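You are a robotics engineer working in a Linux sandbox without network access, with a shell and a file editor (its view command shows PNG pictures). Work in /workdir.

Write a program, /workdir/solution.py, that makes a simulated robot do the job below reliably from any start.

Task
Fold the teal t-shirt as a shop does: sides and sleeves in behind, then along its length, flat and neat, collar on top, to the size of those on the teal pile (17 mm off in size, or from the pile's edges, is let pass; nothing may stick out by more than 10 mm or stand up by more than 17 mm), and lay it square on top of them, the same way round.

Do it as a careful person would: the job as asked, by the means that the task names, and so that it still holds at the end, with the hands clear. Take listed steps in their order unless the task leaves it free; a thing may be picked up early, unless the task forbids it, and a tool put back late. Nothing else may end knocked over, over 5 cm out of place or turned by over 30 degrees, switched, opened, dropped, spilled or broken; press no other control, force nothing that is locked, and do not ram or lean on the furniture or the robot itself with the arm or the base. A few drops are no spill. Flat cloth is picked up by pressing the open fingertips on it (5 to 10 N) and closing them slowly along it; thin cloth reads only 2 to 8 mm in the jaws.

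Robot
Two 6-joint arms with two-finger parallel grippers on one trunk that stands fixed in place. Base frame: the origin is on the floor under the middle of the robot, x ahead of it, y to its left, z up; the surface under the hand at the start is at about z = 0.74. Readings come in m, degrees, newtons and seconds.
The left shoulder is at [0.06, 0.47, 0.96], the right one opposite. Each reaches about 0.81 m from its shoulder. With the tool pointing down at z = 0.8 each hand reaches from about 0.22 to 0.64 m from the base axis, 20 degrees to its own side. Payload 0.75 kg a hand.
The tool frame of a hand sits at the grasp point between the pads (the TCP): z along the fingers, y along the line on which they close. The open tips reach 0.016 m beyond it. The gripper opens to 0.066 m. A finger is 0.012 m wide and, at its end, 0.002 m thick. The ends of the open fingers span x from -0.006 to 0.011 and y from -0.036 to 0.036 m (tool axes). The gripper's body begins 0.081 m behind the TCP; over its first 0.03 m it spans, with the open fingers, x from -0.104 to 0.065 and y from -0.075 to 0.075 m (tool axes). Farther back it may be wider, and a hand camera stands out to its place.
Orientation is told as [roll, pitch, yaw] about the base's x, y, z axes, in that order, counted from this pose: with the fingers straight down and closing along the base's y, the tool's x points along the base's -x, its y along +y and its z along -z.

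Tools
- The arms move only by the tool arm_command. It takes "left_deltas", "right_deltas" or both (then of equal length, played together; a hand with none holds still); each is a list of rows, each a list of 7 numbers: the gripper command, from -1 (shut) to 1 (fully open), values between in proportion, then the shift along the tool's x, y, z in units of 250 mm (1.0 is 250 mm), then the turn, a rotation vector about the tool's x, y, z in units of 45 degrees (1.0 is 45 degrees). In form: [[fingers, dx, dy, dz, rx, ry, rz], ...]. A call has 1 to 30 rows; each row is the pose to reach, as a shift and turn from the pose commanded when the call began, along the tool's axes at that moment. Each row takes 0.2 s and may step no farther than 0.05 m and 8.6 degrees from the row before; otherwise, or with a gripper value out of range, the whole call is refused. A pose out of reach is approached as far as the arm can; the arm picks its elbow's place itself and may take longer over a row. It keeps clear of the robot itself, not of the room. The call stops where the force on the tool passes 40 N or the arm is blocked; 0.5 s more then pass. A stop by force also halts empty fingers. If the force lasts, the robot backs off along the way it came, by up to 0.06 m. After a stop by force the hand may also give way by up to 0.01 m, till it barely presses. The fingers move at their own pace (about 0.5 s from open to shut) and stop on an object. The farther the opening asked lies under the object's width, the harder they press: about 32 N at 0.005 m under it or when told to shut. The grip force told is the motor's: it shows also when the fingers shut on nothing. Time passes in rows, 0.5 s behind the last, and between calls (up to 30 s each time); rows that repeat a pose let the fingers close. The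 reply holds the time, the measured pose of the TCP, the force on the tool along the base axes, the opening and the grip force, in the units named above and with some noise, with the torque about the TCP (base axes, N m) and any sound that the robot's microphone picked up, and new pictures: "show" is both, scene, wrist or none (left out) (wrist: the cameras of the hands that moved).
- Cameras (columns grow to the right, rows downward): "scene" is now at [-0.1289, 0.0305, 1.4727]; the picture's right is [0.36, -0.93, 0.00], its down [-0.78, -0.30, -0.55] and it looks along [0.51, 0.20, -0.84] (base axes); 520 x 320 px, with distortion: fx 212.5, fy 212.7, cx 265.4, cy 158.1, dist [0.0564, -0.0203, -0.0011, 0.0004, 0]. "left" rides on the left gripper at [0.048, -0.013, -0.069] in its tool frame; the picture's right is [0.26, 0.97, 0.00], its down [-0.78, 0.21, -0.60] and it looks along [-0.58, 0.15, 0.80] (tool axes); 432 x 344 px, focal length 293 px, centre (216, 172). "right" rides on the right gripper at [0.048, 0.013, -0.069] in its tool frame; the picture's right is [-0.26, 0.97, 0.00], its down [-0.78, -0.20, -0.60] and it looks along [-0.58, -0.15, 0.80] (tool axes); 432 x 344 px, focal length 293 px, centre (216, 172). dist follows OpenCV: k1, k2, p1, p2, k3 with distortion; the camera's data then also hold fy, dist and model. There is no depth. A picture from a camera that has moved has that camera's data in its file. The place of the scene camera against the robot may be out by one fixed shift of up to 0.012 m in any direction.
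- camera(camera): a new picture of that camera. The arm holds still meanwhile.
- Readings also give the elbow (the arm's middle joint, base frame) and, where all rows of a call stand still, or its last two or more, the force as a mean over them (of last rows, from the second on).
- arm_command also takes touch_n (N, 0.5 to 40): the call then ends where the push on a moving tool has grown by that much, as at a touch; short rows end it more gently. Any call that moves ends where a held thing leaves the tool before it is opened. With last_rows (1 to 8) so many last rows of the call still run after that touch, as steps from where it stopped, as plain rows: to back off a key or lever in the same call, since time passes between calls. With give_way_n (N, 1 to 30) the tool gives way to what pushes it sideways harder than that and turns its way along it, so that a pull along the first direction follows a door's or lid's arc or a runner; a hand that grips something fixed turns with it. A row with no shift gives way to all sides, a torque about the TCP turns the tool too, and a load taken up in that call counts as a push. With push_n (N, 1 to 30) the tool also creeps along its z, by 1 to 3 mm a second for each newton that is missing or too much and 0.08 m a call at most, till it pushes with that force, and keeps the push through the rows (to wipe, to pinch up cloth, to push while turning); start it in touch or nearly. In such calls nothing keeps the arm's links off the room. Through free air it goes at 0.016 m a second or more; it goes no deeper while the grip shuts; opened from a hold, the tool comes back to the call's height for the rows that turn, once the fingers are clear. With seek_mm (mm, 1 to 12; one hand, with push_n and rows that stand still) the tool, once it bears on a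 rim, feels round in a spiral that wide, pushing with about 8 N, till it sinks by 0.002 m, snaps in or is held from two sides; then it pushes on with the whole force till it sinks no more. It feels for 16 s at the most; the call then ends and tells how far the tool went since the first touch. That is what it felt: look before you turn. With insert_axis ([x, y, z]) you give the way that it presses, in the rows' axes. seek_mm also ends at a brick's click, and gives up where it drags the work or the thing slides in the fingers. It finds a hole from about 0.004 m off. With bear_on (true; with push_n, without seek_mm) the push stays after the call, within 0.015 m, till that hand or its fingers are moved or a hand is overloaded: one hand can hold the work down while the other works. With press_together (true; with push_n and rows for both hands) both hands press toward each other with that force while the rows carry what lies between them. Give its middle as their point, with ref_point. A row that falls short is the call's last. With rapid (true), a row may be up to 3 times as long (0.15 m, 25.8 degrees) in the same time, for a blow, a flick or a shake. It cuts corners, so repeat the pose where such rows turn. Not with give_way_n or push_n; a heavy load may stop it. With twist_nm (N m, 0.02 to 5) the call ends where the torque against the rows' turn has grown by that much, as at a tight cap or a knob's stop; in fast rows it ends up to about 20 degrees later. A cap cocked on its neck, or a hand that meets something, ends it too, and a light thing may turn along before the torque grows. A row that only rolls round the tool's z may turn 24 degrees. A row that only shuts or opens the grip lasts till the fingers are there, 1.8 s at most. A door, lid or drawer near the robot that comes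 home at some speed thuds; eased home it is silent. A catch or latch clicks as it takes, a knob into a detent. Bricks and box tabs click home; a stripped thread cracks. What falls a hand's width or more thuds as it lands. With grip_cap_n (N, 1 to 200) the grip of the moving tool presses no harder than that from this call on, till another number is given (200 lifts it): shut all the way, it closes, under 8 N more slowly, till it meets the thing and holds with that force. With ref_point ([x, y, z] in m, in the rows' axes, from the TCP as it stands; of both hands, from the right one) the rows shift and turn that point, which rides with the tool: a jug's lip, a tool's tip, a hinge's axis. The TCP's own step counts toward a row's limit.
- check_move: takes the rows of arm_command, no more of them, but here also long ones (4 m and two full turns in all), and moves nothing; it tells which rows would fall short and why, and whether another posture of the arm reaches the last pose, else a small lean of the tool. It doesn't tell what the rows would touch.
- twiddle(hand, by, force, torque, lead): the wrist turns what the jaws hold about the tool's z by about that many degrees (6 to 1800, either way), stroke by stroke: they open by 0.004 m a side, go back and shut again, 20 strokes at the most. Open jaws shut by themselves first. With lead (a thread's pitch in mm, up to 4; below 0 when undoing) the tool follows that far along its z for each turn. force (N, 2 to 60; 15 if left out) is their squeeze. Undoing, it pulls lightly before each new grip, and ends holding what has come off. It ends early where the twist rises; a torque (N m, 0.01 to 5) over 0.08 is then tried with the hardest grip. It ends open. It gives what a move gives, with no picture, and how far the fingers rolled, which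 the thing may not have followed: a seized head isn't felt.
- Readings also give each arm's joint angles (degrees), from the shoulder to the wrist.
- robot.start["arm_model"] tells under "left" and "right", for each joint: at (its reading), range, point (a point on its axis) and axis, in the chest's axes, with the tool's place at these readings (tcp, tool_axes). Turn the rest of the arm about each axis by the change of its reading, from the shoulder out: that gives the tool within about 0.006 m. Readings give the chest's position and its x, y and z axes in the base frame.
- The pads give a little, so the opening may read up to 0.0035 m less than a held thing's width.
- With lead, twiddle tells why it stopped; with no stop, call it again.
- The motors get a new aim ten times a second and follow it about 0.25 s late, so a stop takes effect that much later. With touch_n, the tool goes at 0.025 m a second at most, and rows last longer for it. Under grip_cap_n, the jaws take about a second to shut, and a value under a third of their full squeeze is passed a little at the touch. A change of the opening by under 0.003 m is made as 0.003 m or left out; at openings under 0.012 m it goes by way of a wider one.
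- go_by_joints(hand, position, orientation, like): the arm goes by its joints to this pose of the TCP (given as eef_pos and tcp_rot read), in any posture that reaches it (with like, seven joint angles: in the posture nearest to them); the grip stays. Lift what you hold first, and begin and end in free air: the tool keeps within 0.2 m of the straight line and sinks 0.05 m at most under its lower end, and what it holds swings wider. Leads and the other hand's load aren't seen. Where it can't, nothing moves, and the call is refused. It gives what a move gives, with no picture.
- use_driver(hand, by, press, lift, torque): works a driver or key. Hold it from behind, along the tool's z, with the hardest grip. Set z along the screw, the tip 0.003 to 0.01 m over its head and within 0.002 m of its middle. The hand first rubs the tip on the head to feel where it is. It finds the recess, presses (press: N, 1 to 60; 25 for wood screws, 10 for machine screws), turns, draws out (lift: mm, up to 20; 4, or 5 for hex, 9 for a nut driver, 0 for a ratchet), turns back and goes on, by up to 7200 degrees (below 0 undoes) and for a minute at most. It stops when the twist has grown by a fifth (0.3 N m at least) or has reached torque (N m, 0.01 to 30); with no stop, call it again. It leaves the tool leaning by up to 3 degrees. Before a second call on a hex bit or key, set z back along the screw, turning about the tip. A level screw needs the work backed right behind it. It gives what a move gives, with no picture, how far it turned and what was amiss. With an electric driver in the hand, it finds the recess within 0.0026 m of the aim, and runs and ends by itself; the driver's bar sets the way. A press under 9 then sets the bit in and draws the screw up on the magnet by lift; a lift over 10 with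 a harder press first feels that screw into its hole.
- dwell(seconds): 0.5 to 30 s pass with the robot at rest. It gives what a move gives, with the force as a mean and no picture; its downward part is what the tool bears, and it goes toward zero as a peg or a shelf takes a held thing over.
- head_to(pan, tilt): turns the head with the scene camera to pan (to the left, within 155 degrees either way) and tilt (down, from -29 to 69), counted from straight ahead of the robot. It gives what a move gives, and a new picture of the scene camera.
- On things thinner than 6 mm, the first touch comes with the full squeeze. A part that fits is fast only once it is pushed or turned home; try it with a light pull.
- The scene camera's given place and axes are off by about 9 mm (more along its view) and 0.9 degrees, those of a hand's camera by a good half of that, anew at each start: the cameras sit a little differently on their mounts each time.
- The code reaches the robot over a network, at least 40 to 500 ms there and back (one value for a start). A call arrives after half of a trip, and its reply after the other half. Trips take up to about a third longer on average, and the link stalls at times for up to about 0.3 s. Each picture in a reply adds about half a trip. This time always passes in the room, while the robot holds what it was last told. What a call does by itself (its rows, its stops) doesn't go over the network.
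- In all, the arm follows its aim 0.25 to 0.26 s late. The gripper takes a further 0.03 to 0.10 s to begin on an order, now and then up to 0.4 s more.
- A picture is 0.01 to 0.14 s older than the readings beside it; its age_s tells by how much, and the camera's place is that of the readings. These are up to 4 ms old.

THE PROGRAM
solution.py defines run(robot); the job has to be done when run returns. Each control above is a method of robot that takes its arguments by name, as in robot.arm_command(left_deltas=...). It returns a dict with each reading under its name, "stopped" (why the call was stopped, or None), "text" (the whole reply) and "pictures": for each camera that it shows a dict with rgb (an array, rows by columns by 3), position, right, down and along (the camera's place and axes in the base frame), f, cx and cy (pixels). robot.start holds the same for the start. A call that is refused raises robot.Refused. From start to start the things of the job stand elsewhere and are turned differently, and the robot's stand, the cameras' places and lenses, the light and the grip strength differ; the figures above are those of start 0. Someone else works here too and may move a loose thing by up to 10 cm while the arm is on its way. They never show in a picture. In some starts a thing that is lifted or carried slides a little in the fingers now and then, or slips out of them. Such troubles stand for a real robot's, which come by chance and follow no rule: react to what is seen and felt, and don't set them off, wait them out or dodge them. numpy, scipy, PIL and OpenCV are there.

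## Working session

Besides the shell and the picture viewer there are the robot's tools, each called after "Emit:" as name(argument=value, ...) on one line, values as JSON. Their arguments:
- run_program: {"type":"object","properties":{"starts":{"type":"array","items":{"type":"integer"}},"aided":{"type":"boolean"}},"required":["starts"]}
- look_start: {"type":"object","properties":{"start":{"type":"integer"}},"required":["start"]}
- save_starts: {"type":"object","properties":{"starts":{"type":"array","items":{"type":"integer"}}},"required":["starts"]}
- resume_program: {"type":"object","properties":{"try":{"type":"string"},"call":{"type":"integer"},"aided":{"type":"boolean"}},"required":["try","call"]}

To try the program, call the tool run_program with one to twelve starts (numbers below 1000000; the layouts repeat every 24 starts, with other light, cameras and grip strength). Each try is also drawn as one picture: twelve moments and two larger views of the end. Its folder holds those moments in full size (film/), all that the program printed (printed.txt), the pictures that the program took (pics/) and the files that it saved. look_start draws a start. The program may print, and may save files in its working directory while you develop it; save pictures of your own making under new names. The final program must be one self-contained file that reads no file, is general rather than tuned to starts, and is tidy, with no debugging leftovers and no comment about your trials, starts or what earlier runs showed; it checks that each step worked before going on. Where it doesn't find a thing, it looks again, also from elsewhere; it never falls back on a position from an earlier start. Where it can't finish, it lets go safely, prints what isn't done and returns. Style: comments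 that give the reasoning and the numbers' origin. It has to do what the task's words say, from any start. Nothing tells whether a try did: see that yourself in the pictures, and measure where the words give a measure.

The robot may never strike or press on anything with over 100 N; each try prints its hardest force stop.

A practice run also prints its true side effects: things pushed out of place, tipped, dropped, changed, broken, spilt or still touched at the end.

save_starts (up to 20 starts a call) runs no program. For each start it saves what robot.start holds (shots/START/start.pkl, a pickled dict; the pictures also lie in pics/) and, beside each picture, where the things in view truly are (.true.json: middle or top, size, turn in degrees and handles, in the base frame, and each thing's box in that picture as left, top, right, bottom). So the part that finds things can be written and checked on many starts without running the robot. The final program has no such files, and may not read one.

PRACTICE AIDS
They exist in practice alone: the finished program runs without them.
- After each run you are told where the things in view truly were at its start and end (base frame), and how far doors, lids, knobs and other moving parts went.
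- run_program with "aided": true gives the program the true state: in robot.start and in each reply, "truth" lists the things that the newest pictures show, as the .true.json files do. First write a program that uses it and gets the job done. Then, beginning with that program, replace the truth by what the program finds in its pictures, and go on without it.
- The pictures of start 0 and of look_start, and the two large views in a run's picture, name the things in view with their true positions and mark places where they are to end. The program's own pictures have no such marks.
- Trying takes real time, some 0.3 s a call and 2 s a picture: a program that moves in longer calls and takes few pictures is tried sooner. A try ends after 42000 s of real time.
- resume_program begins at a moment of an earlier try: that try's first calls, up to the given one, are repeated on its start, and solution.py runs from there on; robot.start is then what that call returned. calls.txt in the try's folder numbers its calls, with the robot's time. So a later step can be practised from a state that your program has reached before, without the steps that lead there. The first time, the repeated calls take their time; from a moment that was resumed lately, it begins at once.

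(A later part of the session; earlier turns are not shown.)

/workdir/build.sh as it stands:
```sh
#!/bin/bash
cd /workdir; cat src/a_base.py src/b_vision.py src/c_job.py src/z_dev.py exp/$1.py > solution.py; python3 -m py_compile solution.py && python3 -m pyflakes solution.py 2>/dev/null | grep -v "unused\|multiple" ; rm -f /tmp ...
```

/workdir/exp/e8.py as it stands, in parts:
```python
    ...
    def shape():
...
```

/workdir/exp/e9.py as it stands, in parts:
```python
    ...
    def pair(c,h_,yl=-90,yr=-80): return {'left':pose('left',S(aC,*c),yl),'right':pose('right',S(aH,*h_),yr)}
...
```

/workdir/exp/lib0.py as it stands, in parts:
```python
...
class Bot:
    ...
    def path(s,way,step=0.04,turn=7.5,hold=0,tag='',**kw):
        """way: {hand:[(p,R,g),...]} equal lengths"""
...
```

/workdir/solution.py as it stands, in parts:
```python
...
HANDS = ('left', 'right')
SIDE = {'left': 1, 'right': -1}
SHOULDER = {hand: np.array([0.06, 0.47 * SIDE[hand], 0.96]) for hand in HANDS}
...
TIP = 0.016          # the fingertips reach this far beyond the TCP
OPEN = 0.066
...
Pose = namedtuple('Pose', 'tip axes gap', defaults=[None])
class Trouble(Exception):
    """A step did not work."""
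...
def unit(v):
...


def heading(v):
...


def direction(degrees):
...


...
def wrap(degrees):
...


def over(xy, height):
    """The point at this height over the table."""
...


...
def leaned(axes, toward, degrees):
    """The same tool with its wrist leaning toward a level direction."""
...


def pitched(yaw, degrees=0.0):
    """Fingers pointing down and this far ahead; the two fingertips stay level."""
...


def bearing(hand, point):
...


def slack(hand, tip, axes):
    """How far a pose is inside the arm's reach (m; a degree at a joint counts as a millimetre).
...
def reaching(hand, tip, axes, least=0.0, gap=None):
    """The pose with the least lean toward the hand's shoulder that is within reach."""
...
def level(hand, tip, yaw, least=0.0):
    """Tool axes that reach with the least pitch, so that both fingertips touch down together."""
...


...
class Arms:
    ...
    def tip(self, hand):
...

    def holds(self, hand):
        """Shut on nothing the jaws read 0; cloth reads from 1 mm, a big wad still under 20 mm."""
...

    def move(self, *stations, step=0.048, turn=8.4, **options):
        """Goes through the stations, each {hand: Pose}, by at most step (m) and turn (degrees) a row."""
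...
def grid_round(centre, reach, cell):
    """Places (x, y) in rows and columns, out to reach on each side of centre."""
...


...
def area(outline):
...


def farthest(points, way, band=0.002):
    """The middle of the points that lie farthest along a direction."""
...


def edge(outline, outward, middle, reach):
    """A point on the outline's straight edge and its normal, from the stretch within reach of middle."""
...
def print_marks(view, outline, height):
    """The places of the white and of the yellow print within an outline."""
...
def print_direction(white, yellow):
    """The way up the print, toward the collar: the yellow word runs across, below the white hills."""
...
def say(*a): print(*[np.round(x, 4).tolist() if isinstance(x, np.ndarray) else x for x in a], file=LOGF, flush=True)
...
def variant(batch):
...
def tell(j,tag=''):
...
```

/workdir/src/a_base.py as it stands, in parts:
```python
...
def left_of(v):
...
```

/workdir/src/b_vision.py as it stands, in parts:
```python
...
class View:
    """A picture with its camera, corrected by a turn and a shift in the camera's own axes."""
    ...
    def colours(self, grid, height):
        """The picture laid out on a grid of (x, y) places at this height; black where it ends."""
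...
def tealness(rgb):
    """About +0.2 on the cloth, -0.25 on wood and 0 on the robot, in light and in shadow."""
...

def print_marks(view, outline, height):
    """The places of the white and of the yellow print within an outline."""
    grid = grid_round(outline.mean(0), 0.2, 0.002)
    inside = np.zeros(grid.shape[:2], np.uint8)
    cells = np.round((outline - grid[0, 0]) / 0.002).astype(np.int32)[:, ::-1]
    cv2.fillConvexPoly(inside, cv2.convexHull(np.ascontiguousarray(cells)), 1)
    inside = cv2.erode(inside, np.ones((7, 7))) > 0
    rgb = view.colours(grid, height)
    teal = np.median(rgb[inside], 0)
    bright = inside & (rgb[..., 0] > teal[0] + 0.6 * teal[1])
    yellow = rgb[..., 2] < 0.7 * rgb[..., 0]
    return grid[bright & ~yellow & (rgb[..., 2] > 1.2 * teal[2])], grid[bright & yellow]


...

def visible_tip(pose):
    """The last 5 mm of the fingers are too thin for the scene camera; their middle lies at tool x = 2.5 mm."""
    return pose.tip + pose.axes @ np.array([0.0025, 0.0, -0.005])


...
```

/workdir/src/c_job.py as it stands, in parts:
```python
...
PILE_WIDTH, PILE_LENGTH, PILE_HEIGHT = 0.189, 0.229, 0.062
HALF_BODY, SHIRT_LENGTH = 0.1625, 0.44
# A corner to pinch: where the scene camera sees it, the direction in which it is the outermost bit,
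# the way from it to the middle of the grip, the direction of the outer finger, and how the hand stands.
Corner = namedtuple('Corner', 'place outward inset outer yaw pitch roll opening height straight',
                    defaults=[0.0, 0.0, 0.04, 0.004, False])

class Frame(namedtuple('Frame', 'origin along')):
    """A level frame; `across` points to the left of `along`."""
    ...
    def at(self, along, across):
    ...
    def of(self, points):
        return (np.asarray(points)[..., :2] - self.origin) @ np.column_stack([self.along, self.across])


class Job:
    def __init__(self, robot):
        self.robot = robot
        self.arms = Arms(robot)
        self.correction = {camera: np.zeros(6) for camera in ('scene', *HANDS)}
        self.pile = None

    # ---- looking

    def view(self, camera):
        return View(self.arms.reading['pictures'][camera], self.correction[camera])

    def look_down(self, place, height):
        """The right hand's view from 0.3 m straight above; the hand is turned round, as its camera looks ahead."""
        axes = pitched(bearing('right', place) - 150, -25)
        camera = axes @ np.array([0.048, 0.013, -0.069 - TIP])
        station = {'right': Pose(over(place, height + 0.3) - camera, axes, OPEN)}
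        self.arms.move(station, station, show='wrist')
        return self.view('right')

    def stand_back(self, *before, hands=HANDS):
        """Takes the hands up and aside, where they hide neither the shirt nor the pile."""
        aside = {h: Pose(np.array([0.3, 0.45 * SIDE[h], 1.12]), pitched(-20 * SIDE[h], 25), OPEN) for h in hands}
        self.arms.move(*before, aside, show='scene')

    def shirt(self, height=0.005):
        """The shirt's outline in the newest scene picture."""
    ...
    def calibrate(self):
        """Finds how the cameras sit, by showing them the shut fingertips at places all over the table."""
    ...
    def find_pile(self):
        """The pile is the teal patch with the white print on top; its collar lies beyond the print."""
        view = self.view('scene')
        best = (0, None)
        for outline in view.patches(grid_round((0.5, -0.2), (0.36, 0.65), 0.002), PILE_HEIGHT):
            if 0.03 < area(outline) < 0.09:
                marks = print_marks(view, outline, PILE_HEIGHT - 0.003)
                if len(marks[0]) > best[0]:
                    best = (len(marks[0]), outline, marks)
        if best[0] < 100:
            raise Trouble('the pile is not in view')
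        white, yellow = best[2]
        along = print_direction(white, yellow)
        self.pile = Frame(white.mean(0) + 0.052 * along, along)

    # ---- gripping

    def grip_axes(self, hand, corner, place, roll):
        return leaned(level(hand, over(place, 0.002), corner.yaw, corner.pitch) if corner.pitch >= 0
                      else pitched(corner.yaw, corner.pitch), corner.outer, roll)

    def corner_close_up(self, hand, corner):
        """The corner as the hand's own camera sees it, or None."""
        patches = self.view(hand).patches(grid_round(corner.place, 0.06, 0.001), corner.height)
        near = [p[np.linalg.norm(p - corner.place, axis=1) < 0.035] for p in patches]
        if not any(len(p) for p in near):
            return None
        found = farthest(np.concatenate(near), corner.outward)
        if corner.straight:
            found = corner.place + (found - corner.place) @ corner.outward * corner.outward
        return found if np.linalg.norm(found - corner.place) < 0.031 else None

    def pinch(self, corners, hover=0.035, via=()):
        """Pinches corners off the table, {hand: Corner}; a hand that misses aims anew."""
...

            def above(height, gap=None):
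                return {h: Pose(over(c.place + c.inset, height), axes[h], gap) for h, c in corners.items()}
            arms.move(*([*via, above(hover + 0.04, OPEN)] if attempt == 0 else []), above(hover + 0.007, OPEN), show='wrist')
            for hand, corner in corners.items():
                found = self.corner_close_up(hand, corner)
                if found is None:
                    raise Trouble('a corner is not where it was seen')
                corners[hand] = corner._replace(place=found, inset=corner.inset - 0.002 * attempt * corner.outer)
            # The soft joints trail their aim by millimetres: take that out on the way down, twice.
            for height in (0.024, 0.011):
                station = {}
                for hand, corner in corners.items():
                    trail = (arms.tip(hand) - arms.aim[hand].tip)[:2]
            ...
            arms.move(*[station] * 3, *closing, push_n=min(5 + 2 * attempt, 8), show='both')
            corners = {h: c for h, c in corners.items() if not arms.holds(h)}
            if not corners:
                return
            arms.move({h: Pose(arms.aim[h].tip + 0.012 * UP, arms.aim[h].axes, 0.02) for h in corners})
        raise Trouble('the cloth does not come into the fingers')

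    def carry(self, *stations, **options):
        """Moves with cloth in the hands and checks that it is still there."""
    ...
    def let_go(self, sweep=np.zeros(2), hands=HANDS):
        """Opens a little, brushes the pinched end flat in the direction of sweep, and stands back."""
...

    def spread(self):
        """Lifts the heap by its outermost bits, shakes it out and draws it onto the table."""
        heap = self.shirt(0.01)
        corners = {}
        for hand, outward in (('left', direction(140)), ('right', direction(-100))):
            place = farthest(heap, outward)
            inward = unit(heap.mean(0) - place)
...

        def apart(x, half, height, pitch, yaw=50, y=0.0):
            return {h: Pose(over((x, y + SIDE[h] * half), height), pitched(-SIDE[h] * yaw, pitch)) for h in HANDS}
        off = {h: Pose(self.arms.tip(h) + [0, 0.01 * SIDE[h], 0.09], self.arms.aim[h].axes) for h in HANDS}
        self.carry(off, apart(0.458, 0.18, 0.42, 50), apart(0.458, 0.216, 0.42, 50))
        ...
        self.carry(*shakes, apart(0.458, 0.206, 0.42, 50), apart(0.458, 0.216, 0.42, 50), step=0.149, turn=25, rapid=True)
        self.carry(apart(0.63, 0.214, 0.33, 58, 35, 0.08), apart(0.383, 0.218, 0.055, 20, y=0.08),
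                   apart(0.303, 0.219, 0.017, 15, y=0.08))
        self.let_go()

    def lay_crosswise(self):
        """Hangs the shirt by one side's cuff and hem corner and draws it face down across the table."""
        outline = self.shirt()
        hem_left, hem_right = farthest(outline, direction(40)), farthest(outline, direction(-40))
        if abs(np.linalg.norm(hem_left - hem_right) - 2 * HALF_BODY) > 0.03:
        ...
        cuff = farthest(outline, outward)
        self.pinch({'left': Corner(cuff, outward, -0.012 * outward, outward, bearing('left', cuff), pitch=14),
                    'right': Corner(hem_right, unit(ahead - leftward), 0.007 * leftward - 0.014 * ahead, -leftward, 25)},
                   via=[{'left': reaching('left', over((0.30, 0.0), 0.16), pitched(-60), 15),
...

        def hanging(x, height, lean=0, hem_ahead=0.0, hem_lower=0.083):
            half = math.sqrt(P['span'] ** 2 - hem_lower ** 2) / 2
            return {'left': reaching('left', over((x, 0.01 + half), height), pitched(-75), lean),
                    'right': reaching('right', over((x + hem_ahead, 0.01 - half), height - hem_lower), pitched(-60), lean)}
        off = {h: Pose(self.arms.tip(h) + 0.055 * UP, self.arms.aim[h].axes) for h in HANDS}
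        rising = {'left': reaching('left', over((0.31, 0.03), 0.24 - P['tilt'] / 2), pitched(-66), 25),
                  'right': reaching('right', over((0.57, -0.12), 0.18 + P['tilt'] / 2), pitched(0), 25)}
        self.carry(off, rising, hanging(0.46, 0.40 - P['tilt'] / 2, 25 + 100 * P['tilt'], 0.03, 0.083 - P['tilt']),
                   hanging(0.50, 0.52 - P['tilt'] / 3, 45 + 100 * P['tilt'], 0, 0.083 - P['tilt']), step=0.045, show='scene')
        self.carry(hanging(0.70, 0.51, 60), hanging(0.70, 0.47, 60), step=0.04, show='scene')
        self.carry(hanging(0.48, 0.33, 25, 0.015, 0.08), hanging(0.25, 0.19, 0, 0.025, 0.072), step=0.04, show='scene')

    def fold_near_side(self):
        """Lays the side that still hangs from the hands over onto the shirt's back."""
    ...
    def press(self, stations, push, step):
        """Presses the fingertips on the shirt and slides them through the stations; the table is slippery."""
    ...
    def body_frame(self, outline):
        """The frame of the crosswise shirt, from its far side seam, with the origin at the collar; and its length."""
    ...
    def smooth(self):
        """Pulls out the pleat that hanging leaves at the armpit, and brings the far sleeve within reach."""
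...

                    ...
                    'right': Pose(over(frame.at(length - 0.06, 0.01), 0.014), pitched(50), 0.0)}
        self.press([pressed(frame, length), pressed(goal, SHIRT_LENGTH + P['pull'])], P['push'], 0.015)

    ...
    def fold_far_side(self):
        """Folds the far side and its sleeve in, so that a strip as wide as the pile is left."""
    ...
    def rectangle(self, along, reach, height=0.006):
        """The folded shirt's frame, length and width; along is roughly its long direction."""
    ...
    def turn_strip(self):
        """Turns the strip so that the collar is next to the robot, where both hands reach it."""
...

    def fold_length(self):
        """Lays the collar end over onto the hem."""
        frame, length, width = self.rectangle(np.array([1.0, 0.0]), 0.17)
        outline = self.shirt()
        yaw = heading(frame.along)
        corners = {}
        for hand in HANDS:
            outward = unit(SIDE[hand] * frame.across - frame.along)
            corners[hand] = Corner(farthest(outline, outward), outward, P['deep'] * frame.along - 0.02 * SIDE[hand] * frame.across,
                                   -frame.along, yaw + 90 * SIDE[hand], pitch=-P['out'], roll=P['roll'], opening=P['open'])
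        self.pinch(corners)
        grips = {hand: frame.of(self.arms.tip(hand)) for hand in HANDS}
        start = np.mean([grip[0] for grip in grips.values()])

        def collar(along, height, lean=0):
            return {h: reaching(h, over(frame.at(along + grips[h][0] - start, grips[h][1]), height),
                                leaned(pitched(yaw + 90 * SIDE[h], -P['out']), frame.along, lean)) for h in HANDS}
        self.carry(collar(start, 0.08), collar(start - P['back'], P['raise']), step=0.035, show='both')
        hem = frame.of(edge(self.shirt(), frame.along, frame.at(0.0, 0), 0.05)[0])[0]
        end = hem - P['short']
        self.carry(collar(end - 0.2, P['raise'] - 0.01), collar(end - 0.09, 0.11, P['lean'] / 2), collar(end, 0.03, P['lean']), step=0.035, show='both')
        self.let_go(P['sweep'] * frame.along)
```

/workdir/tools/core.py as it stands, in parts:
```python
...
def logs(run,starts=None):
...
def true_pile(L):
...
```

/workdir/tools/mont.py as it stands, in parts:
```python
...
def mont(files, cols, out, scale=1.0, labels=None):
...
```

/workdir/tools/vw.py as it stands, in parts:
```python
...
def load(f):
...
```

```bash
cd /workdir && cp src/c_job.py src/c_job_v024.bak && python3 - <<'EOF'
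import re
s=open('src/c_job.py').read()
def rep(a,b,n=1):
    global s
    assert s.count(a)==n,(a,s.count(a))
    s=s.replace(a,b)
rep("""# the way from it to the middle of the grip, the direction of the outer finger, and how the hand stands.
Corner = namedtuple('Corner', 'place outward inset outer yaw pitch roll opening height straight',
                    defaults=[0.0, 0.0, 0.04, 0.004, False])""",
"""# the way from it to the middle of the grip, the direction of the outer finger, how the hand stands,
# the height of its outline, the most that the jaws may read, and whether it is a rounded right angle.
Corner = namedtuple('Corner', 'place outward inset outer yaw pitch roll opening height thickest rounded',
                    defaults=[0.0, 0.0, 0.04, 0.004, 0.02, False])""")
rep("""        return (np.asarray(points)[..., :2] - self.origin) @ np.column_stack([self.along, self.across])
""","""        return (np.asarray(points)[..., :2] - self.origin) @ np.column_stack([self.along, self.across])


def print_frame(view, outline, height):
    \"\"\"The frame of a folded shirt, toward its collar, and the count of white places that it rests on.\"\"\"
    white, yellow = print_marks(view, outline, height)
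    if len(white) < 100 or len(yellow) < 20:
        return None, 0
    along = print_direction(white, yellow)
    return Frame(white.mean(0) + 0.052 * along, along), len(white)


def towing_way(start, end, skew):
    \"\"\"Rows of (x, y, skew) on a curve from start to end at whose end the towed shirt lies straight.

    A shirt towed by its corner swings in behind it like a trailer: it keeps its heading on a course
    31 degrees off its length, and turns toward any other course over about 0.29 m.
    \"\"\"
    def way(bulge):
        t = np.linspace(0, 1, 41)[:, None]
        knee = end + [max(bulge, 0), max(-bulge, 0)]
        points = (1 - t) ** 2 * start + 2 * t * (1 - t) * knee + t ** 2 * end
        skews = [skew]
        for back in -np.diff(points, axis=0):
            swing = math.sin(math.radians(heading(back) - 31 - skews[-1])) * np.linalg.norm(back) / 0.29
            skews.append(skews[-1] + math.degrees(swing))
        return np.column_stack([points, skews])
    return min(map(way, np.arange(-0.25, 0.4, 0.01)), key=lambda rows: abs(rows[-1, 2]))
""")
rep("""        best = (0, None)
        for outline in view.patches(grid_round((0.5, -0.2), (0.36, 0.65), 0.002), PILE_HEIGHT):
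            if 0.03 < area(outline) < 0.09:
                marks = print_marks(view, outline, PILE_HEIGHT - 0.003)
                if len(marks[0]) > best[0]:
                    best = (len(marks[0]), outline, marks)
        if best[0] < 100:
            raise Trouble('the pile is not in view')
        white, yellow = best[2]
        along = print_direction(white, yellow)
        self.pile = Frame(white.mean(0) + 0.052 * along, along)
""","""        found = [print_frame(view, outline, PILE_HEIGHT - 0.003)
                 for outline in view.patches(grid_round((0.5, -0.2), (0.36, 0.65), 0.002), PILE_HEIGHT)
                 if 0.03 < area(outline) < 0.09]
        self.pile = max(found, key=lambda pair: pair[1], default=(None, 0))[0]
        if self.pile is None:
            raise Trouble('the pile is not in view')
""")
rep("""        patches = self.view(hand).patches(grid_round(corner.place, 0.06, 0.001), corner.height)
        near = [p[np.linalg.norm(p - corner.place, axis=1) < 0.035] for p in patches]
        if not any(len(p) for p in near):
            return None
        found = farthest(np.concatenate(near), corner.outward)
        if corner.straight:
            found = corner.place + (found - corner.place) @ corner.outward * corner.outward
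        return found if np.linalg.norm(found - corner.place) < 0.031 else None
""","""        window = 0.05 if corner.rounded else 0.035
        patches = self.view(hand).patches(grid_round(corner.place, 0.07, 0.001), corner.height)
        near = [p[np.linalg.norm(p - corner.place, axis=1) < window] for p in patches]
        if not any(len(p) for p in near):
            return None
        near = np.concatenate(near)
        if corner.rounded:
            sides = [direction(heading(corner.outward) + turn) for turn in (-45, 45)]
            found = sum((near @ side).max() * side for side in sides)
        else:
            found = farthest(near, corner.outward)
        return found if np.linalg.norm(found - corner.place) < window - 0.004 else None
""")
rep("""                corners[hand] = corner._replace(place=found, inset=corner.inset - 0.002 * attempt * corner.outer)
""","""                corners[hand] = corner._replace(place=found)
""")
rep("""            corners = {h: c for h, c in corners.items() if not arms.holds(h)}
            if not corners:
                return
""","""            for hand, corner in list(corners.items()):
                if not arms.holds(hand):
                    corners[hand] = corner._replace(inset=corner.inset - 0.003 * corner.outer)
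                elif arms.reading[hand + '_finger_gap'] > corner.thickest and attempt < 2:
                    corners[hand] = corner._replace(inset=corner.inset + 0.004 * corner.outer)
                else:
                    del corners[hand]
            if not corners:
                return
""")
# spread
rep("""    def spread(self):
        \"\"\"Lifts the heap by its outermost bits, shakes it out and draws it onto the table.\"\"\"
        heap = self.shirt(0.01)
        corners = {}
        for hand, outward in (('left', direction(140)), ('right', direction(-100))):
""","""    def spread(self, ways=(140, -100)):
        \"\"\"Lifts the heap by its outermost bits, shakes it out and draws it onto the table.\"\"\"
        heap = self.shirt(0.01)
        corners = {}
        for hand, outward in zip(HANDS, map(direction, ways)):
""")
rep("""        def apart(x, half, height, pitch, yaw=50, y=0.0):
            return {h: Pose(over((x, y + SIDE[h] * half), height), pitched(-SIDE[h] * yaw, pitch)) for h in HANDS}
""","""        def apart(x, half, height, pitch, yaw=50, y=0.0, turn=0):
            return {h: reaching(h, over((x, y) + SIDE[h] * half * direction(90 + turn), height),
                                pitched(turn - SIDE[h] * yaw, pitch)) for h in HANDS}
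""")
rep("""        self.carry(apart(0.63, 0.214, 0.33, 58, 35, 0.08), apart(0.383, 0.218, 0.055, 20, y=0.08),
                   apart(0.303, 0.219, 0.017, 15, y=0.08))
""","""        self.carry(apart(0.635, 0.214, 0.33, 58, 35, 0.012, -12), apart(0.393, 0.218, 0.055, 20, 50, 0.063, -12),
                   apart(0.315, 0.219, 0.017, 15, 50, 0.08, -12))
""")
rep("""farthest(outline, direction(40)), farthest(outline, direction(-40))""","""farthest(outline, direction(28)), farthest(outline, direction(-52))""")
rep("""Corner(cuff, outward, -0.012 * outward, outward, bearing('left', cuff), pitch=14),""",
    """Corner(cuff, outward, -P['cuff'] * outward, outward, bearing('left', cuff), pitch=14,
                                   opening=0.034, thickest=0.0045),""")
rep("""0.007 * leftward - 0.014 * ahead, -leftward, 25)},""","""0.007 * leftward - 0.014 * ahead, -leftward, 20)},""")
rep("""        def hanging(x, height, lean=0, hem_ahead=0.0, hem_lower=0.083):
""","""        def hanging(x, height, lean=0, hem_ahead=0.0, hem_lower=0.083, twist=0):
""")
rep("""height), pitched(-75), lean),""","""height), pitched(twist - 75), lean),""")
rep("""over((0.31, 0.03), 0.24 - P['tilt'] / 2), pitched(-66), 25),""","""over((0.31, 0.03), 0.24), pitched(-66), 25),""")
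rep("""over((0.57, -0.12), 0.18 + P['tilt'] / 2), pitched(0), 25)}""","""over((0.56, -0.14), 0.18), pitched(0), 25)}""")
rep("""        self.carry(off, rising, hanging(0.46, 0.40 - P['tilt'] / 2, 25 + 100 * P['tilt'], 0.03, 0.083 - P['tilt']),
                   hanging(0.50, 0.52 - P['tilt'] / 3, 45 + 100 * P['tilt'], 0, 0.083 - P['tilt']), step=0.045, show='scene')
""","""        self.carry(off, rising, hanging(0.46, 0.40, 25, 0.03), hanging(0.50, 0.52, 45), step=0.045, show='scene')
        # A twist of the cuff lets the shoulders swing open where they still lie over the back.
        self.carry(hanging(0.50, 0.52, 45, twist=80), hanging(0.50, 0.52, 45), show='scene')
""")
rep("""pressed(goal, SHIRT_LENGTH + P['pull'])], P['push'], 0.015)""","""pressed(goal, SHIRT_LENGTH + P['pull'])], 6, 0.015)""")
a=s.index("    def fold_length(self):")
s=s[:a]+'''    def fold_length(self):
        """Lays the collar end over onto the hem."""
        frame, length, width = self.rectangle(direction(-10), 0.17)
        outline = self.shirt()
        yaw = heading(frame.along)
        corners = {}
        for hand in HANDS:
            outward = unit(SIDE[hand] * frame.across - frame.along)
            corners[hand] = Corner(farthest(outline, outward), outward, 0.006 * frame.along - 0.02 * SIDE[hand] * frame.across,
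                                   -frame.along, yaw + 90 * SIDE[hand], pitch=-12, roll=4)
        self.pinch(corners)
        grips = {hand: frame.of(self.arms.tip(hand)) for hand in HANDS}
        start = np.mean([grip[0] for grip in grips.values()])

        def collar(along, height, lean=0):
            return {h: reaching(h, over(frame.at(along + grips[h][0] - start, grips[h][1]), height),
                                leaned(pitched(yaw + 90 * SIDE[h], -12), frame.along, lean)) for h in HANDS}
        self.carry(collar(start, 0.08), collar(start - 0.04, 0.24), step=0.035, show='both')
        end = frame.of(edge(self.shirt(), frame.along, frame.at(0.0, 0), 0.05)[0])[0] - P['short']
        self.carry(collar(end - 0.2, 0.23), collar(end - 0.09, 0.11, 10), collar(end, 0.03, 20), step=0.035, show='both')
        self.let_go(0.025 * frame.along)

    def stage(self):
        """Slides the folded shirt to the pile's left and ahead of it, from where it can be towed on straight."""
        frame, _, _ = self.rectangle(direction(-10), 0.07, 0.012)
        goal = min((self.pile.at(ahead, 0.245) for ahead in np.arange(0.22, -0.05, -0.01)),
                   key=lambda place: max(np.linalg.norm(place - SHOULDER['right'][:2]), 0.70))
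        turn = wrap(heading(self.pile.along) + P['pre'] - heading(frame.along))
        yaw = (bearing('right', frame.origin) + bearing('right', goal) - turn) / 2

        def pressed(share):
            place = frame.origin + (goal - frame.origin) * share
            return {'right': Pose(over(place, 0.025), level('right', over(place, 0.002), yaw + turn * min(1.5 * share, 1)), OPEN)}
        self.press([pressed(share) for share in np.linspace(0, 1, 7)], 4, 0.03)

    def tow_onto_pile(self):
        """Takes the folded shirt by the near right end of its crease and tows it onto the pile."""
        arms, pile = self.arms, self.pile
        shirt, _ = print_frame(self.view('scene'), self.shirt(0.015), 0.018)
        if shirt is None:
            raise Trouble('the print is not on top of the folded shirt')

        def crease_end(frame, height):
            outward = -unit(frame.along + frame.across)
            return Corner(frame.at(-0.111, -0.09), outward, -0.014 * outward, outward, heading(frame.along) - 45,
                          opening=0.045, height=height, rounded=True)
        # The pile's corner is looked at in the posture of letting go, so the arm's own errors cancel.
        goal = crease_end(pile, 0.05)
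        station = {'right': Pose(over(goal.place, 0.135), pitched(goal.yaw), OPEN)}
        arms.move({'right': station['right']._replace(tip=over(goal.place, 0.2))}, station, station, show='wrist')
        found = self.corner_close_up('right', goal)
        if found is None:
            raise Trouble('the pile is not where it was seen')
        pile = Frame(found, pile.along)
        corner = crease_end(shirt, 0.015)
        self.pinch({'right': corner}, hover=0.075, via=[{'right': Pose(over(corner.place, 0.16), pitched(corner.yaw))}])
        way = towing_way(pile.of(arms.tip('right')), np.array([0.014, 0.006]), wrap(heading(shirt.along) - heading(pile.along)))
        to_go = np.append(np.cumsum(np.linalg.norm(np.diff(way[::-1, :2], axis=0), axis=1))[::-1], 0)
        heights = np.interp(to_go, [0, 0.025, 0.07, to_go[0] - 0.06, to_go[0]], [0.087, 0.12, 0.17, 0.17, 0.11])
        stations = [{'right': reaching('right', over(pile.at(*row[:2]), height), pitched(goal.yaw + row[2]))}
                    for row, height in zip(way[::2], heights[::2])]
        say('WAY', way[::8], to_go[0])
        self.carry(*stations[:10], step=0.03, show='both')
        self.carry(*stations[10:15], step=0.03, show='both')
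        self.carry(*stations[15:], step=0.03, show='both')
        self.let_go(hands=('right',))
'''
rep('''        """The right hand's view from 0.3 m straight above; the hand is turned round, as its camera looks ahead."""
        axes = pitched(bearing('right', place) - 150, -25)''','''        """The right hand's view from 0.38 m straight above; the hand is turned round, as its camera looks ahead."""
        axes = pitched(bearing('right', place) - 150, -27)''')
rep("over(place, height + 0.3) - camera, axes, OPEN)}","over(place, height + 0.38) - camera, axes, OPEN)}")
open('src/c_job.py','w').write(s)
EOF
cat > exp/g1.py <<'EOF'
P=dict(span=0.33,cuff=0.006,pull=0.025,short=0.0,pre=-20)
def job(robot):
    k=variant('g1')
    if k%2: P.update(span=0.315)
    say('variant',k,P)
    j=Job(robot); robot.job=j
    j.calibrate(); j.find_pile()
    pickle.dump((j.correction,tuple(j.pile)),open('state.pkl','wb'))
    j.spread()
    try: j.lay_crosswise()
    except Trouble as e:
        if 'come open' not in str(e): raise
        say('AGAIN'); j.spread((90,-90)); j.lay_crosswise()
    j.fold_near_side(); j.smooth()
    if j.body_frame(j.shirt())[1]<0.43: j.smooth()
    j.fold_far_side(); j.turn_strip(); j.fold_length()
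    j.look_down(j.pile.origin,0.06); j.stand_back()
    j.stage(); j.tow_onto_pile(); tell(j,'laid'); j.look_down(j.pile.origin,0.06); j.stand_back(); tell(j,'end')
EOF
./build.sh g1; cat tools/core.py; python3 - <<'EOF'
import sys,glob,pickle,os
os.chdir('/tmp'); sys.path.insert(0,'/workdir')
from solution import *
piles=[]
for d in sorted(glob.glob('/workdir/runs/0*_start*')):
    try: c,p=pickle.load(open(d+'/state.pkl','rb'))
    except Exception: continue
    piles.append((int(d.split('start')[-1])%24,Frame(*p)))
for s,pile in sorted(dict(piles).items()):
    goal=min((pile.at(a,0.245) for a in np.arange(0.22,-0.05,-0.01)),key=lambda p:max(np.linalg.norm(p-SHOULDER['right'][:2]),0.70))
    sh=Frame(goal,direction(heading(pile.along)-20)); g=sh.at(-0.1,-0.08)
    pf=Frame(pile.at(-0.111,-0.09),pile.along)
    w=towing_way(pf.of(g),np.array([0.014,0.006]),-20)
    o=np.array([0.58,-0.05]); turn=heading(pile.along)-10; yaw=(bearing('right',o)+bearing('right',goal)-turn)/2
    sl=min(slack('right',over(o+(goal-o)*t,0.002),level('right',over(o+(goal-o)*t,0.002),yaw+turn*min(1.5*t,1))) for t in np.linspace(0,1,7))
    ga=level('right',over(g,0.002),heading(sh.along)-45)
    ax=pitched(bearing('right',pile.origin)-150,-27); cam=ax@np.array([0.048,0.013,-0.069-TIP])
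    print(s,pile.origin.round(2),round(heading(pile.along)),'A',pile.of(goal)[0].round(2),'slack',round(sl,3),'grip',g.round(2),round(slack('right',over(g,0.002),ga),3),round(np.degrees(np.arccos(-ga[2,2]))),'len',np.linalg.norm(np.diff(w[:,:2],axis=0),axis=1).sum().round(2),w[-1,2].round(1),'end',round(slack('right',over(pf.origin,0.087),pitched(heading(pile.along)-45)),3),round(slack('right',over(pf.origin,0.2),pitched(heading(pile.along)-45)),3),'look',round(slack('right',over(pile.origin,0.44)-cam,ax),3))
EOF
```

```text
import glob,pickle,numpy as np,cv2,sys
sys.path.insert(0,'/workdir/tools')
from mont import mont
for f in sorted(glob.glob('/workdir/src/[a-y]_*.py')): exec(compile(open(f).read(),f,'exec'))
def logs(run,starts=None):
    for d in sorted(glob.glob(f'/workdir/runs/{run}_start*'),key=lambda d:int(d.split('start')[-1])):
        s=int(d.split('start')[-1])
        if starts and s not in starts: continue
        try: yield s,pickle.load(open(d+'/log.pkl','rb'))
        except FileNotFoundError: pass
def things(r):
    t = r.get('truth'); return (t['things'] if isinstance(t, dict) else t) or []
def true_shirt(r):
    t = [x for x in things(r) if x['name'] == 'teal t-shirt']; return t[0] if t else None
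def true_pile(L):
    for _,r,_ in L:
        for x in things(r):
            if x['name'].startswith('folded') and x['centre'][2]>0.785: return x
def pose_of(r,h):
    R=tool_axes(r[h+'_tcp_rot']); return Pose(np.array(r[h+'_eef_pos'])+TIP*R[:,2],R)
np.set_printoptions(precision=4,suppress=True,linewidth=200)
0 [ 0.45 -0.39] -3 A 0.22 slack 0.006 grip [ 0.56 -0.19] 0.008 0 len 0.44 -0.1 end 0.066 0.054 look 0.052
1 [ 0.5  -0.49] 2 A 0.22 slack 0.006 grip [ 0.6  -0.28] 0.008 0 len 0.44 -0.1 end 0.054 0.053 look 0.052
2 [ 0.36 -0.6 ] -27 A 0.22 slack 0.005 grip [ 0.54 -0.46] 0.026 0 len 0.44 -0.1 end 0.074 0.053 look 0.05
3 [ 0.45 -0.52] 18 A 0.22 slack 0.004 grip [ 0.48 -0.3 ] 0.03 0 len 0.44 -0.1 end 0.054 0.053 look 0.052
4 [ 0.55 -0.54] 15 A 0.22 slack 0.006 grip [ 0.6  -0.31] 0.011 0 len 0.44 -0.1 end 0.04 0.046 look 0.05
5 [ 0.4  -0.64] 17 A 0.22 slack 0.005 grip [ 0.44 -0.42] 0.039 0 len 0.44 -0.1 end 0.048 0.051 look 0.052
6 [ 0.4  -0.46] -121 A 0.22 slack 0.005 grip [ 0.52 -0.65] 0.023 0 len 0.44 -0.1 end 0.054 0.053 look 0.051
7 [ 0.42 -0.64] -21 A 0.22 slack 0.005 grip [ 0.59 -0.49] 0.017 0 len 0.44 -0.1 end 0.06 0.054 look 0.052
8 [ 0.31 -0.49] 26 A 0.22 slack 0.004 grip [ 0.31 -0.26] 0.044 0 len 0.44 -0.1 end 0.071 0.054 look 0.045
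9 [ 0.55 -0.6 ] -29 A 0.1 slack 0.006 grip [ 0.63 -0.41] 0.007 0 len 0.5 3.2 end 0.05 0.051 look 0.049
10 [ 0.4  -0.42] -30 A 0.22 slack 0.005 grip [ 0.59 -0.29] 0.011 0 len 0.44 -0.1 end 0.078 0.052 look 0.051
11 [ 0.35 -0.38] 9 A 0.22 slack 0.005 grip [ 0.42 -0.16] 0.026 0 len 0.44 -0.1 end 0.079 0.052 look 0.049
12 [ 0.48 -0.46] -10 A 0.2 slack 0.006 grip [ 0.59 -0.28] 0.009 0 len 0.45 -0.0 end 0.061 0.054 look 0.052
13 [ 0.42 -0.45] -24 A 0.22 slack 0.005 grip [ 0.6 -0.3] 0.01 0 len 0.44 -0.1 end 0.074 0.053 look 0.052
14 [ 0.48 -0.5 ] -29 A 0.17 slack 0.006 grip [ 0.63 -0.34] 0.005 0 len 0.48 -0.1 end 0.064 0.054 look 0.052
15 [ 0.58 -0.62] -22 A 0.09 slack 0.006 grip [ 0.63 -0.42] 0.008 0 len 0.51 3.9 end 0.043 0.048 look 0.046
```

```bash
cd /workdir && ls -d runs/*_start6 runs/*_start30 2>/dev/null; ls shots | tr '\n' ' '; python3 - <<'EOF'
exec(open('/workdir/tools/core.py').read())
for d in sorted(glob.glob('/workdir/runs/0*_start6')):
    try: c,p=pickle.load(open(d+'/state.pkl','rb')); L=pickle.load(open(d+'/log.pkl','rb'))
    except Exception as e: continue
    t=true_pile(L); print(d,p[0],heading(p[1]),t and (t['centre'],t['yaw']))
    r=[r for t,r,_ in L if 'calibrate.stand_back' in t]
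    if r:
        class R: start=r[-1]
        j=Job(R); j.correction=c; j.find_pile(); print(j.pile.origin,heading(j.pile.along))
EOF
```

```text
runs/004_start6
runs/005_start6
runs/007_start6
runs/008_start6
runs/009_start6
runs/010_start6
runs/011_start6
runs/023_start6
runs/024_start6
0 1 10 11 12 13 14 15 16 17 18 19 2 3 4 5 6 7 8 9 /workdir/runs/023_start6 [ 0.3919 -0.4559] -128.13416763442547 ([0.473, -0.405, 0.792], -57.0)
[ 0.3919 -0.4559] -128.13416763442547
/workdir/runs/024_start6 [ 0.3973 -0.4611] -120.75876976571402 ([0.473, -0.405, 0.792], -57.0)
[ 0.3973 -0.4611] -120.75876976571402
```

```bash
cd /workdir && python3 - <<'EOF'
exec(open('/workdir/tools/core.py').read())
ims=[]
for d in ['/workdir/runs/024_start6','/workdir/runs/023_start6','/workdir/runs/024_start0']:
    c,p=pickle.load(open(d+'/state.pkl','rb')); L=pickle.load(open(d+'/log.pkl','rb'))
    r=[r for t,r,_ in L if 'calibrate.stand_back' in t][-1]
    v=View(r['pictures']['scene'],c['scene']); g=grid_round((0.46,-0.32),0.25,0.001)
    im=v.colours(g,0.06).astype(np.uint8).copy()
    for o in v.patches(grid_round((0.5, -0.2), (0.36, 0.65), 0.002), PILE_HEIGHT):
        print(area(o))
        if 0.03<area(o)<0.09:
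            w,y=print_marks(v,o,0.059); print(len(w),len(y))
            for pts,col in ((w,(255,0,255)),(y,(255,0,0)),(o,(0,0,255))):
                ij=np.round((pts-g[0,0])/0.001).astype(int); ok=((ij>=0)&(ij<500)).all(1); im[ij[ok,0],ij[ok,1]]=col
    ims.append(np.ascontiguousarray(im[::-1,::-1,::-1]))
mont(ims,3,'/workdir/v/a.png',1.0,['']*3)
EOF
```

```text
0.02856200210648785
0.03482400015091924
1253 455
0.02855400130665331
0.034768001324654296
1246 428
0.04094399697160789
1593 1070
0.029243997979158477
```

View /workdir/v/a.png

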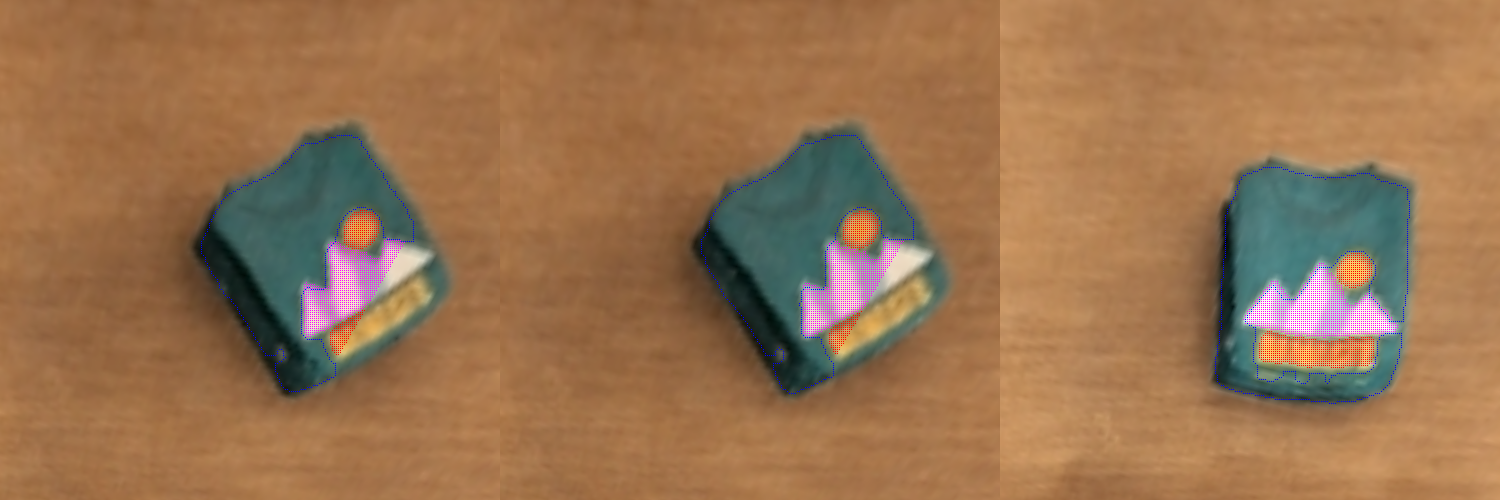

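```bash
cd /workdir && cat > tools/pilefit.py <<'EOF'
exec(open('/workdir/tools/core.py').read())
def hills(view, outline, height):
    grid = grid_round(outline.mean(0), 0.2, 0.002)
    inside = np.zeros(grid.shape[:2], np.uint8)
    cells = np.round((outline - grid[0, 0]) / 0.002).astype(np.int32)[:, ::-1]
    cv2.fillConvexPoly(inside, cv2.convexHull(np.ascontiguousarray(cells)), 1)
    rgb=view.colours(grid, height); blue = rgb[..., 2]
    teal, white = np.percentile(blue[inside > 0], (50, 97))
    count, labels = cv2.connectedComponents((blue > (teal + white) / 2).astype(np.uint8))
    best = np.argmax(np.bincount(labels[inside > 0], minlength=2)[1:]) + 1
    return grid[labels == best], white/teal, np.median(tealness(rgb)[labels==best])
R=[]
for run in ('023','024','011','010'):
  for s,L in logs(run):
    try: c,p=pickle.load(open(f'/workdir/runs/{run}_start{s}/state.pkl','rb'))
    except Exception: continue
    r=[r for t,r,_ in L if 'calibrate.stand_back' in t]
    if not r: continue
    r=r[-1]; t=true_pile(L); T=Frame(np.array(t['centre'][:2]),direction(t['yaw']+90))
    v=View(r['pictures']['scene'],c['scene'])
    out=[]
    for o in v.patches(grid_round((0.5, -0.2), (0.36, 0.65), 0.002), PILE_HEIGHT):
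        if area(o)<0.01: continue
        w,ratio,tl=hills(v,o,0.059)
        if np.linalg.norm(o.mean(0)-T.origin)>0.1: out.append(('other',round(area(o),3),len(w),round(ratio,2),round(float(tl),2))); continue
        m=w.mean(0); u=left_of(np.linalg.svd(w-m,full_matrices=False)[2][0]); sk=((w-m)@u)**3; u*=np.sign(sk.mean())
        e=edge(w,-u,m,0.055)
        row=(*(T.of(m)*1000),wrap(heading(u)-heading(T.along)),wrap(heading(-e[1])-heading(T.along)),*(T.of(Frame(*p).origin)*1000),wrap(heading(p[1])-heading(T.along)))
        R.append(row); out.append((np.round(row,1).tolist(),round(area(o),3),len(w),round(ratio,2),round(float(tl),2)))
    print(run,s,round(heading(T.along)),out)
R=np.array(R); print(np.median(R,0),R.std(0))
EOF
python3 tools/pilefit.py
```

```text
023 0 -4 [([-50.8, 0.1, -1.3, 2.1, 0.8, 0.7, 1.6], 0.041, 1455, np.float64(2.05), -0.01), ('other', 0.029, 815, np.float64(1.24), 0.15)]
023 1 -1 [([-46.8, 2.6, -1.2, -0.4, 3.8, 3.5, 2.8], 0.043, 1456, np.float64(1.89), 0.01), ('other', 0.029, 748, np.float64(1.22), 0.16)]
023 2 -27 [([-48.9, -1.4, -2.1, -0.0, 2.8, -1.8, 0.3], 0.041, 1430, np.float64(2.05), -0.03), ('other', 0.027, 1655, np.float64(1.17), 0.14)]
023 3 16 [([-48.5, -1.9, -1.6, 0.2, 2.5, -0.2, 2.1], 0.043, 1439, np.float64(1.85), 0.01), ('other', 0.029, 556, np.float64(1.26), 0.16)]
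023 4 12 [([-40.5, -9.2, -1.5, -0.1, 10.4, -8.0, 2.5], 0.046, 1442, np.float64(1.97), 0.02), ('other', 0.03, 1996, np.float64(1.19), 0.17)]
023 5 13 [([-45.1, -9.7, -1.3, 1.0, 7.0, -4.7, 3.8], 0.043, 1473, np.float64(2.04), -0.0), ('other', 0.028, 1774, np.float64(1.17), 0.17)]
023 6 33 [('other', 0.029, 1623, np.float64(1.18), 0.14), ([-50.4, 6.6, -2.3, -0.1, -95.8, 1.5, -161.1], 0.035, 1369, np.float64(2.17), -0.03)]
023 7 -22 [([-56.0, 3.7, -2.5, -0.2, -5.1, 3.7, 1.1], 0.042, 1379, np.float64(1.94), 0.0), ('other', 0.03, 1354, np.float64(1.27), 0.15)]
023 8 20 [([-53.9, 21.5, -2.5, -0.5, -1.3, 30.9, 7.1], 0.038, 1370, np.float64(2.15), -0.0), ('other', 0.029, 1329, np.float64(1.19), 0.16)]
023 9 -29 [([-46.1, 0.6, -2.3, -1.4, 4.6, -0.2, 0.6], 0.043, 1432, np.float64(2.06), 0.0), ('other', 0.03, 1411, np.float64(1.25), 0.17)]
023 11 8 [([-50.9, 3.1, -1.8, -0.6, 0.7, 3.2, 1.0], 0.043, 1484, np.float64(2.08), 0.02), ('other', 0.029, 1041, np.float64(1.27), 0.18)]
023 14 -30 [([-42.8, 3.2, -1.7, -0.6, 8.1, 2.8, 0.7], 0.043, 1405, np.float64(2.05), 0.02), ('other', 0.03, 1948, np.float64(1.31), 0.17)]
024 0 -4 [([-50.7, -0.3, -1.3, 2.1, 1.0, 0.2, 1.5], 0.041, 1454, np.float64(2.06), -0.01), ('other', 0.029, 817, np.float64(1.24), 0.15)]
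024 1 -1 [([-47.4, 2.3, -1.3, -0.2, 3.5, 2.9, 2.8], 0.043, 1463, np.float64(1.91), 0.01), ('other', 0.029, 1437, np.float64(1.24), 0.16)]
024 2 -27 [([-48.9, -2.1, -2.1, -0.4, 2.7, -2.3, 0.5], 0.042, 1435, np.float64(2.04), -0.03), ('other', 0.027, 1447, np.float64(1.17), 0.14)]
024 4 12 [([-40.8, -8.6, -1.3, 0.2, 10.1, -7.3, 2.7], 0.046, 1450, np.float64(1.97), 0.02), ('other', 0.03, 1870, np.float64(1.22), 0.16)]
024 6 33 [('other', 0.029, 1643, np.float64(1.19), 0.14), ([-51.1, 6.7, -2.1, 0.2, -94.1, -5.8, -153.8], 0.035, 1362, np.float64(2.17), -0.04)]
024 7 -22 [([-56.0, 2.7, -2.5, -1.3, -4.9, 2.4, 0.7], 0.043, 1382, np.float64(1.94), 0.0), ('other', 0.03, 624, np.float64(1.21), 0.15)]
024 8 20 [([-54.1, 21.1, -2.6, -0.6, -1.3, 29.6, 6.2], 0.039, 1362, np.float64(2.12), -0.0), ('other', 0.029, 1383, np.float64(1.18), 0.16)]
024 9 -29 [([-46.3, 1.0, -2.1, -2.1, 4.5, -0.3, 0.4], 0.043, 1428, np.float64(2.03), 0.0), ('other', 0.03, 1321, np.float64(1.25), 0.17)]
024 10 -29 [('other', 0.028, 438, np.float64(1.25), 0.15), ([-54.2, 5.9, -3.3, -1.8, -2.8, 4.0, -1.1], 0.039, 1390, np.float64(2.04), -0.01)]
024 12 -12 [([-52.1, 3.2, -1.3, 1.2, -1.2, 4.5, 2.3], 0.042, 1456, np.float64(1.79), 0.01), ('other', 0.03, 1843, np.float64(1.21), 0.15)]
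024 13 -26 [([-41.5, -1.7, -1.1, -0.8, 8.7, -0.2, 2.2], 0.043, 1693, np.float64(1.5), 0.0), ('other', 0.03, 678, np.float64(1.23), 0.17)]
024 15 -22 [('other', 0.026, 971, np.float64(1.25), 0.14), ([-54.2, 5.6, -2.6, -1.4, -1.8, 10.2, 0.4], 0.032, 1324, np.float64(1.92), -0.03)]
[-49.6617   2.455   -1.9273  -0.3077   1.7636   1.0902   1.2848] [ 4.5612  7.2651  0.5706  1.034  27.2368  9.1678 44.0956]
```

```bash
cd /workdir && python3 - <<'EOF'
s=open('src/b_vision.py').read()
a=s.index("def print_marks"); b=s.index("def visible_tip")
s=s[:a]+'''def white_print(view, outline, height):
    """The places (4 mm2 each) of the white hills printed on the shirt with this outline; none if it shows none."""
    grid = grid_round(outline.mean(0), 0.2, 0.002)
    inside = np.zeros(grid.shape[:2], np.uint8)
    cells = np.round((outline - grid[0, 0]) / 0.002).astype(np.int32)[:, ::-1]
    cv2.fillConvexPoly(inside, cv2.convexHull(np.ascontiguousarray(cells)), 1)
    rgb = view.colours(grid, height)
    # In blue light the white is twice as bright as the cloth, the wood and the print's yellow.
    cloth, white = np.percentile(rgb[inside > 0, 2], (50, 97))
    _, labels = cv2.connectedComponents((rgb[..., 2] > (cloth + white) / 2).astype(np.uint8))
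    hills = labels == 1 + np.argmax(np.bincount(labels[inside > 0], minlength=2)[1:])
    return grid[hills & (tealness(rgb) < 0.09)]


'''+s[b:]
open('src/b_vision.py','w').write(s)
s=open('src/c_job.py').read()
a=s.index("def print_frame"); b=s.index("def towing_way")
s=s[:a]+'''def print_frame(view, outline, height):
    """The frame of a folded shirt, toward its collar, by its print; None without one.

    On the pile's shirts the hills cover 55 cm2 and lie 50 mm behind the middle. They taper toward
    the collar, and their long axis is 1.9 degrees off the shirt's width.
    """
    hills = white_print(view, outline, height)
    if not 900 < len(hills) < 2000:
        return None
    middle = hills.mean(0)
    up = np.linalg.svd(hills - middle, full_matrices=False)[2][1]
    along = direction(heading(up * np.sign(np.sum(((hills - middle) @ up) ** 3))) + 1.9)
    return Frame(middle + 0.05 * along, along)


'''+s[b:]
old=s[s.index("        found = [print_frame(view"):s.index("    # ---- gripping")]
s=s.replace(old,'''        frames = [print_frame(view, outline, PILE_HEIGHT - 0.003)
                  for outline in view.patches(grid_round((0.5, -0.2), (0.36, 0.65), 0.002), PILE_HEIGHT) if area(outline) > 0.015]
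        frames = [frame for frame in frames if frame]
        if not frames:
            raise Trouble('the pile is not in view')
        self.pile = min(frames, key=lambda frame: np.linalg.norm(frame.origin - (self.pile or frames[0]).origin))

''')
s=s.replace("shirt, _ = print_frame(","shirt = print_frame(")
open('src/c_job.py','w').write(s)
EOF
./build.sh g1; python3 - <<'EOF'
exec(open('/workdir/tools/core.py').read())
for run in ('024',):
  for s,L in logs(run):
    c,p=pickle.load(open(f'/workdir/runs/{run}_start{s}/state.pkl','rb'))
    r=[r for t,r,_ in L if 'calibrate.stand_back' in t][-1]; t=true_pile(L); T=Frame(np.array(t['centre'][:2]),direction(t['yaw']+90))
    class R: start=r
    j=Job(R); j.correction=c; j.find_pile(); o=[s,np.round(T.of(j.pile.origin)*1000),round(wrap(heading(j.pile.along)-heading(T.along)),1)]
    r=[r for t,r,_ in L if 'fold_length.let_go' in t]
    if r:
        j.arms.reading=r[-1]; f=print_frame(j.view('scene'),j.shirt(0.015),0.018); g=j.rectangle(direction(0),0.07,0.012)
        o+=[f and (np.round(g[0].of(f.origin)*1000),round(heading(f.along)-heading(g[0].along),1)),np.round(g[1:],3)]
    print(*o)
EOF
```

```text
0 [-1.  0.] 0.6 (array([17.,  4.]), 0.2) [0.229 0.189]
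1 [3. 3.] 0.6 (array([44., 20.]), 28.5) [0.206 0.213]
2 [ 1. -2.] -0.2
4 [ 9. -8.] 0.6
6 [-1.  7.] -0.2
7 [-6.  2.] -0.6
8 [-4. 21.] -0.7
9 [4. 1.] -0.2 (array([ 8., -9.]), -25.6) [0.23  0.233]
10 [-4.  5.] -1.4 (array([18., 22.]), -4.2) [0.226 0.206]
12 [-2.  4.] 0.6
13 [ 8. -1.] 0.9
15 [-4.  5.] -0.7 (array([22., 21.]), 8.6) [0.219 0.177]
```

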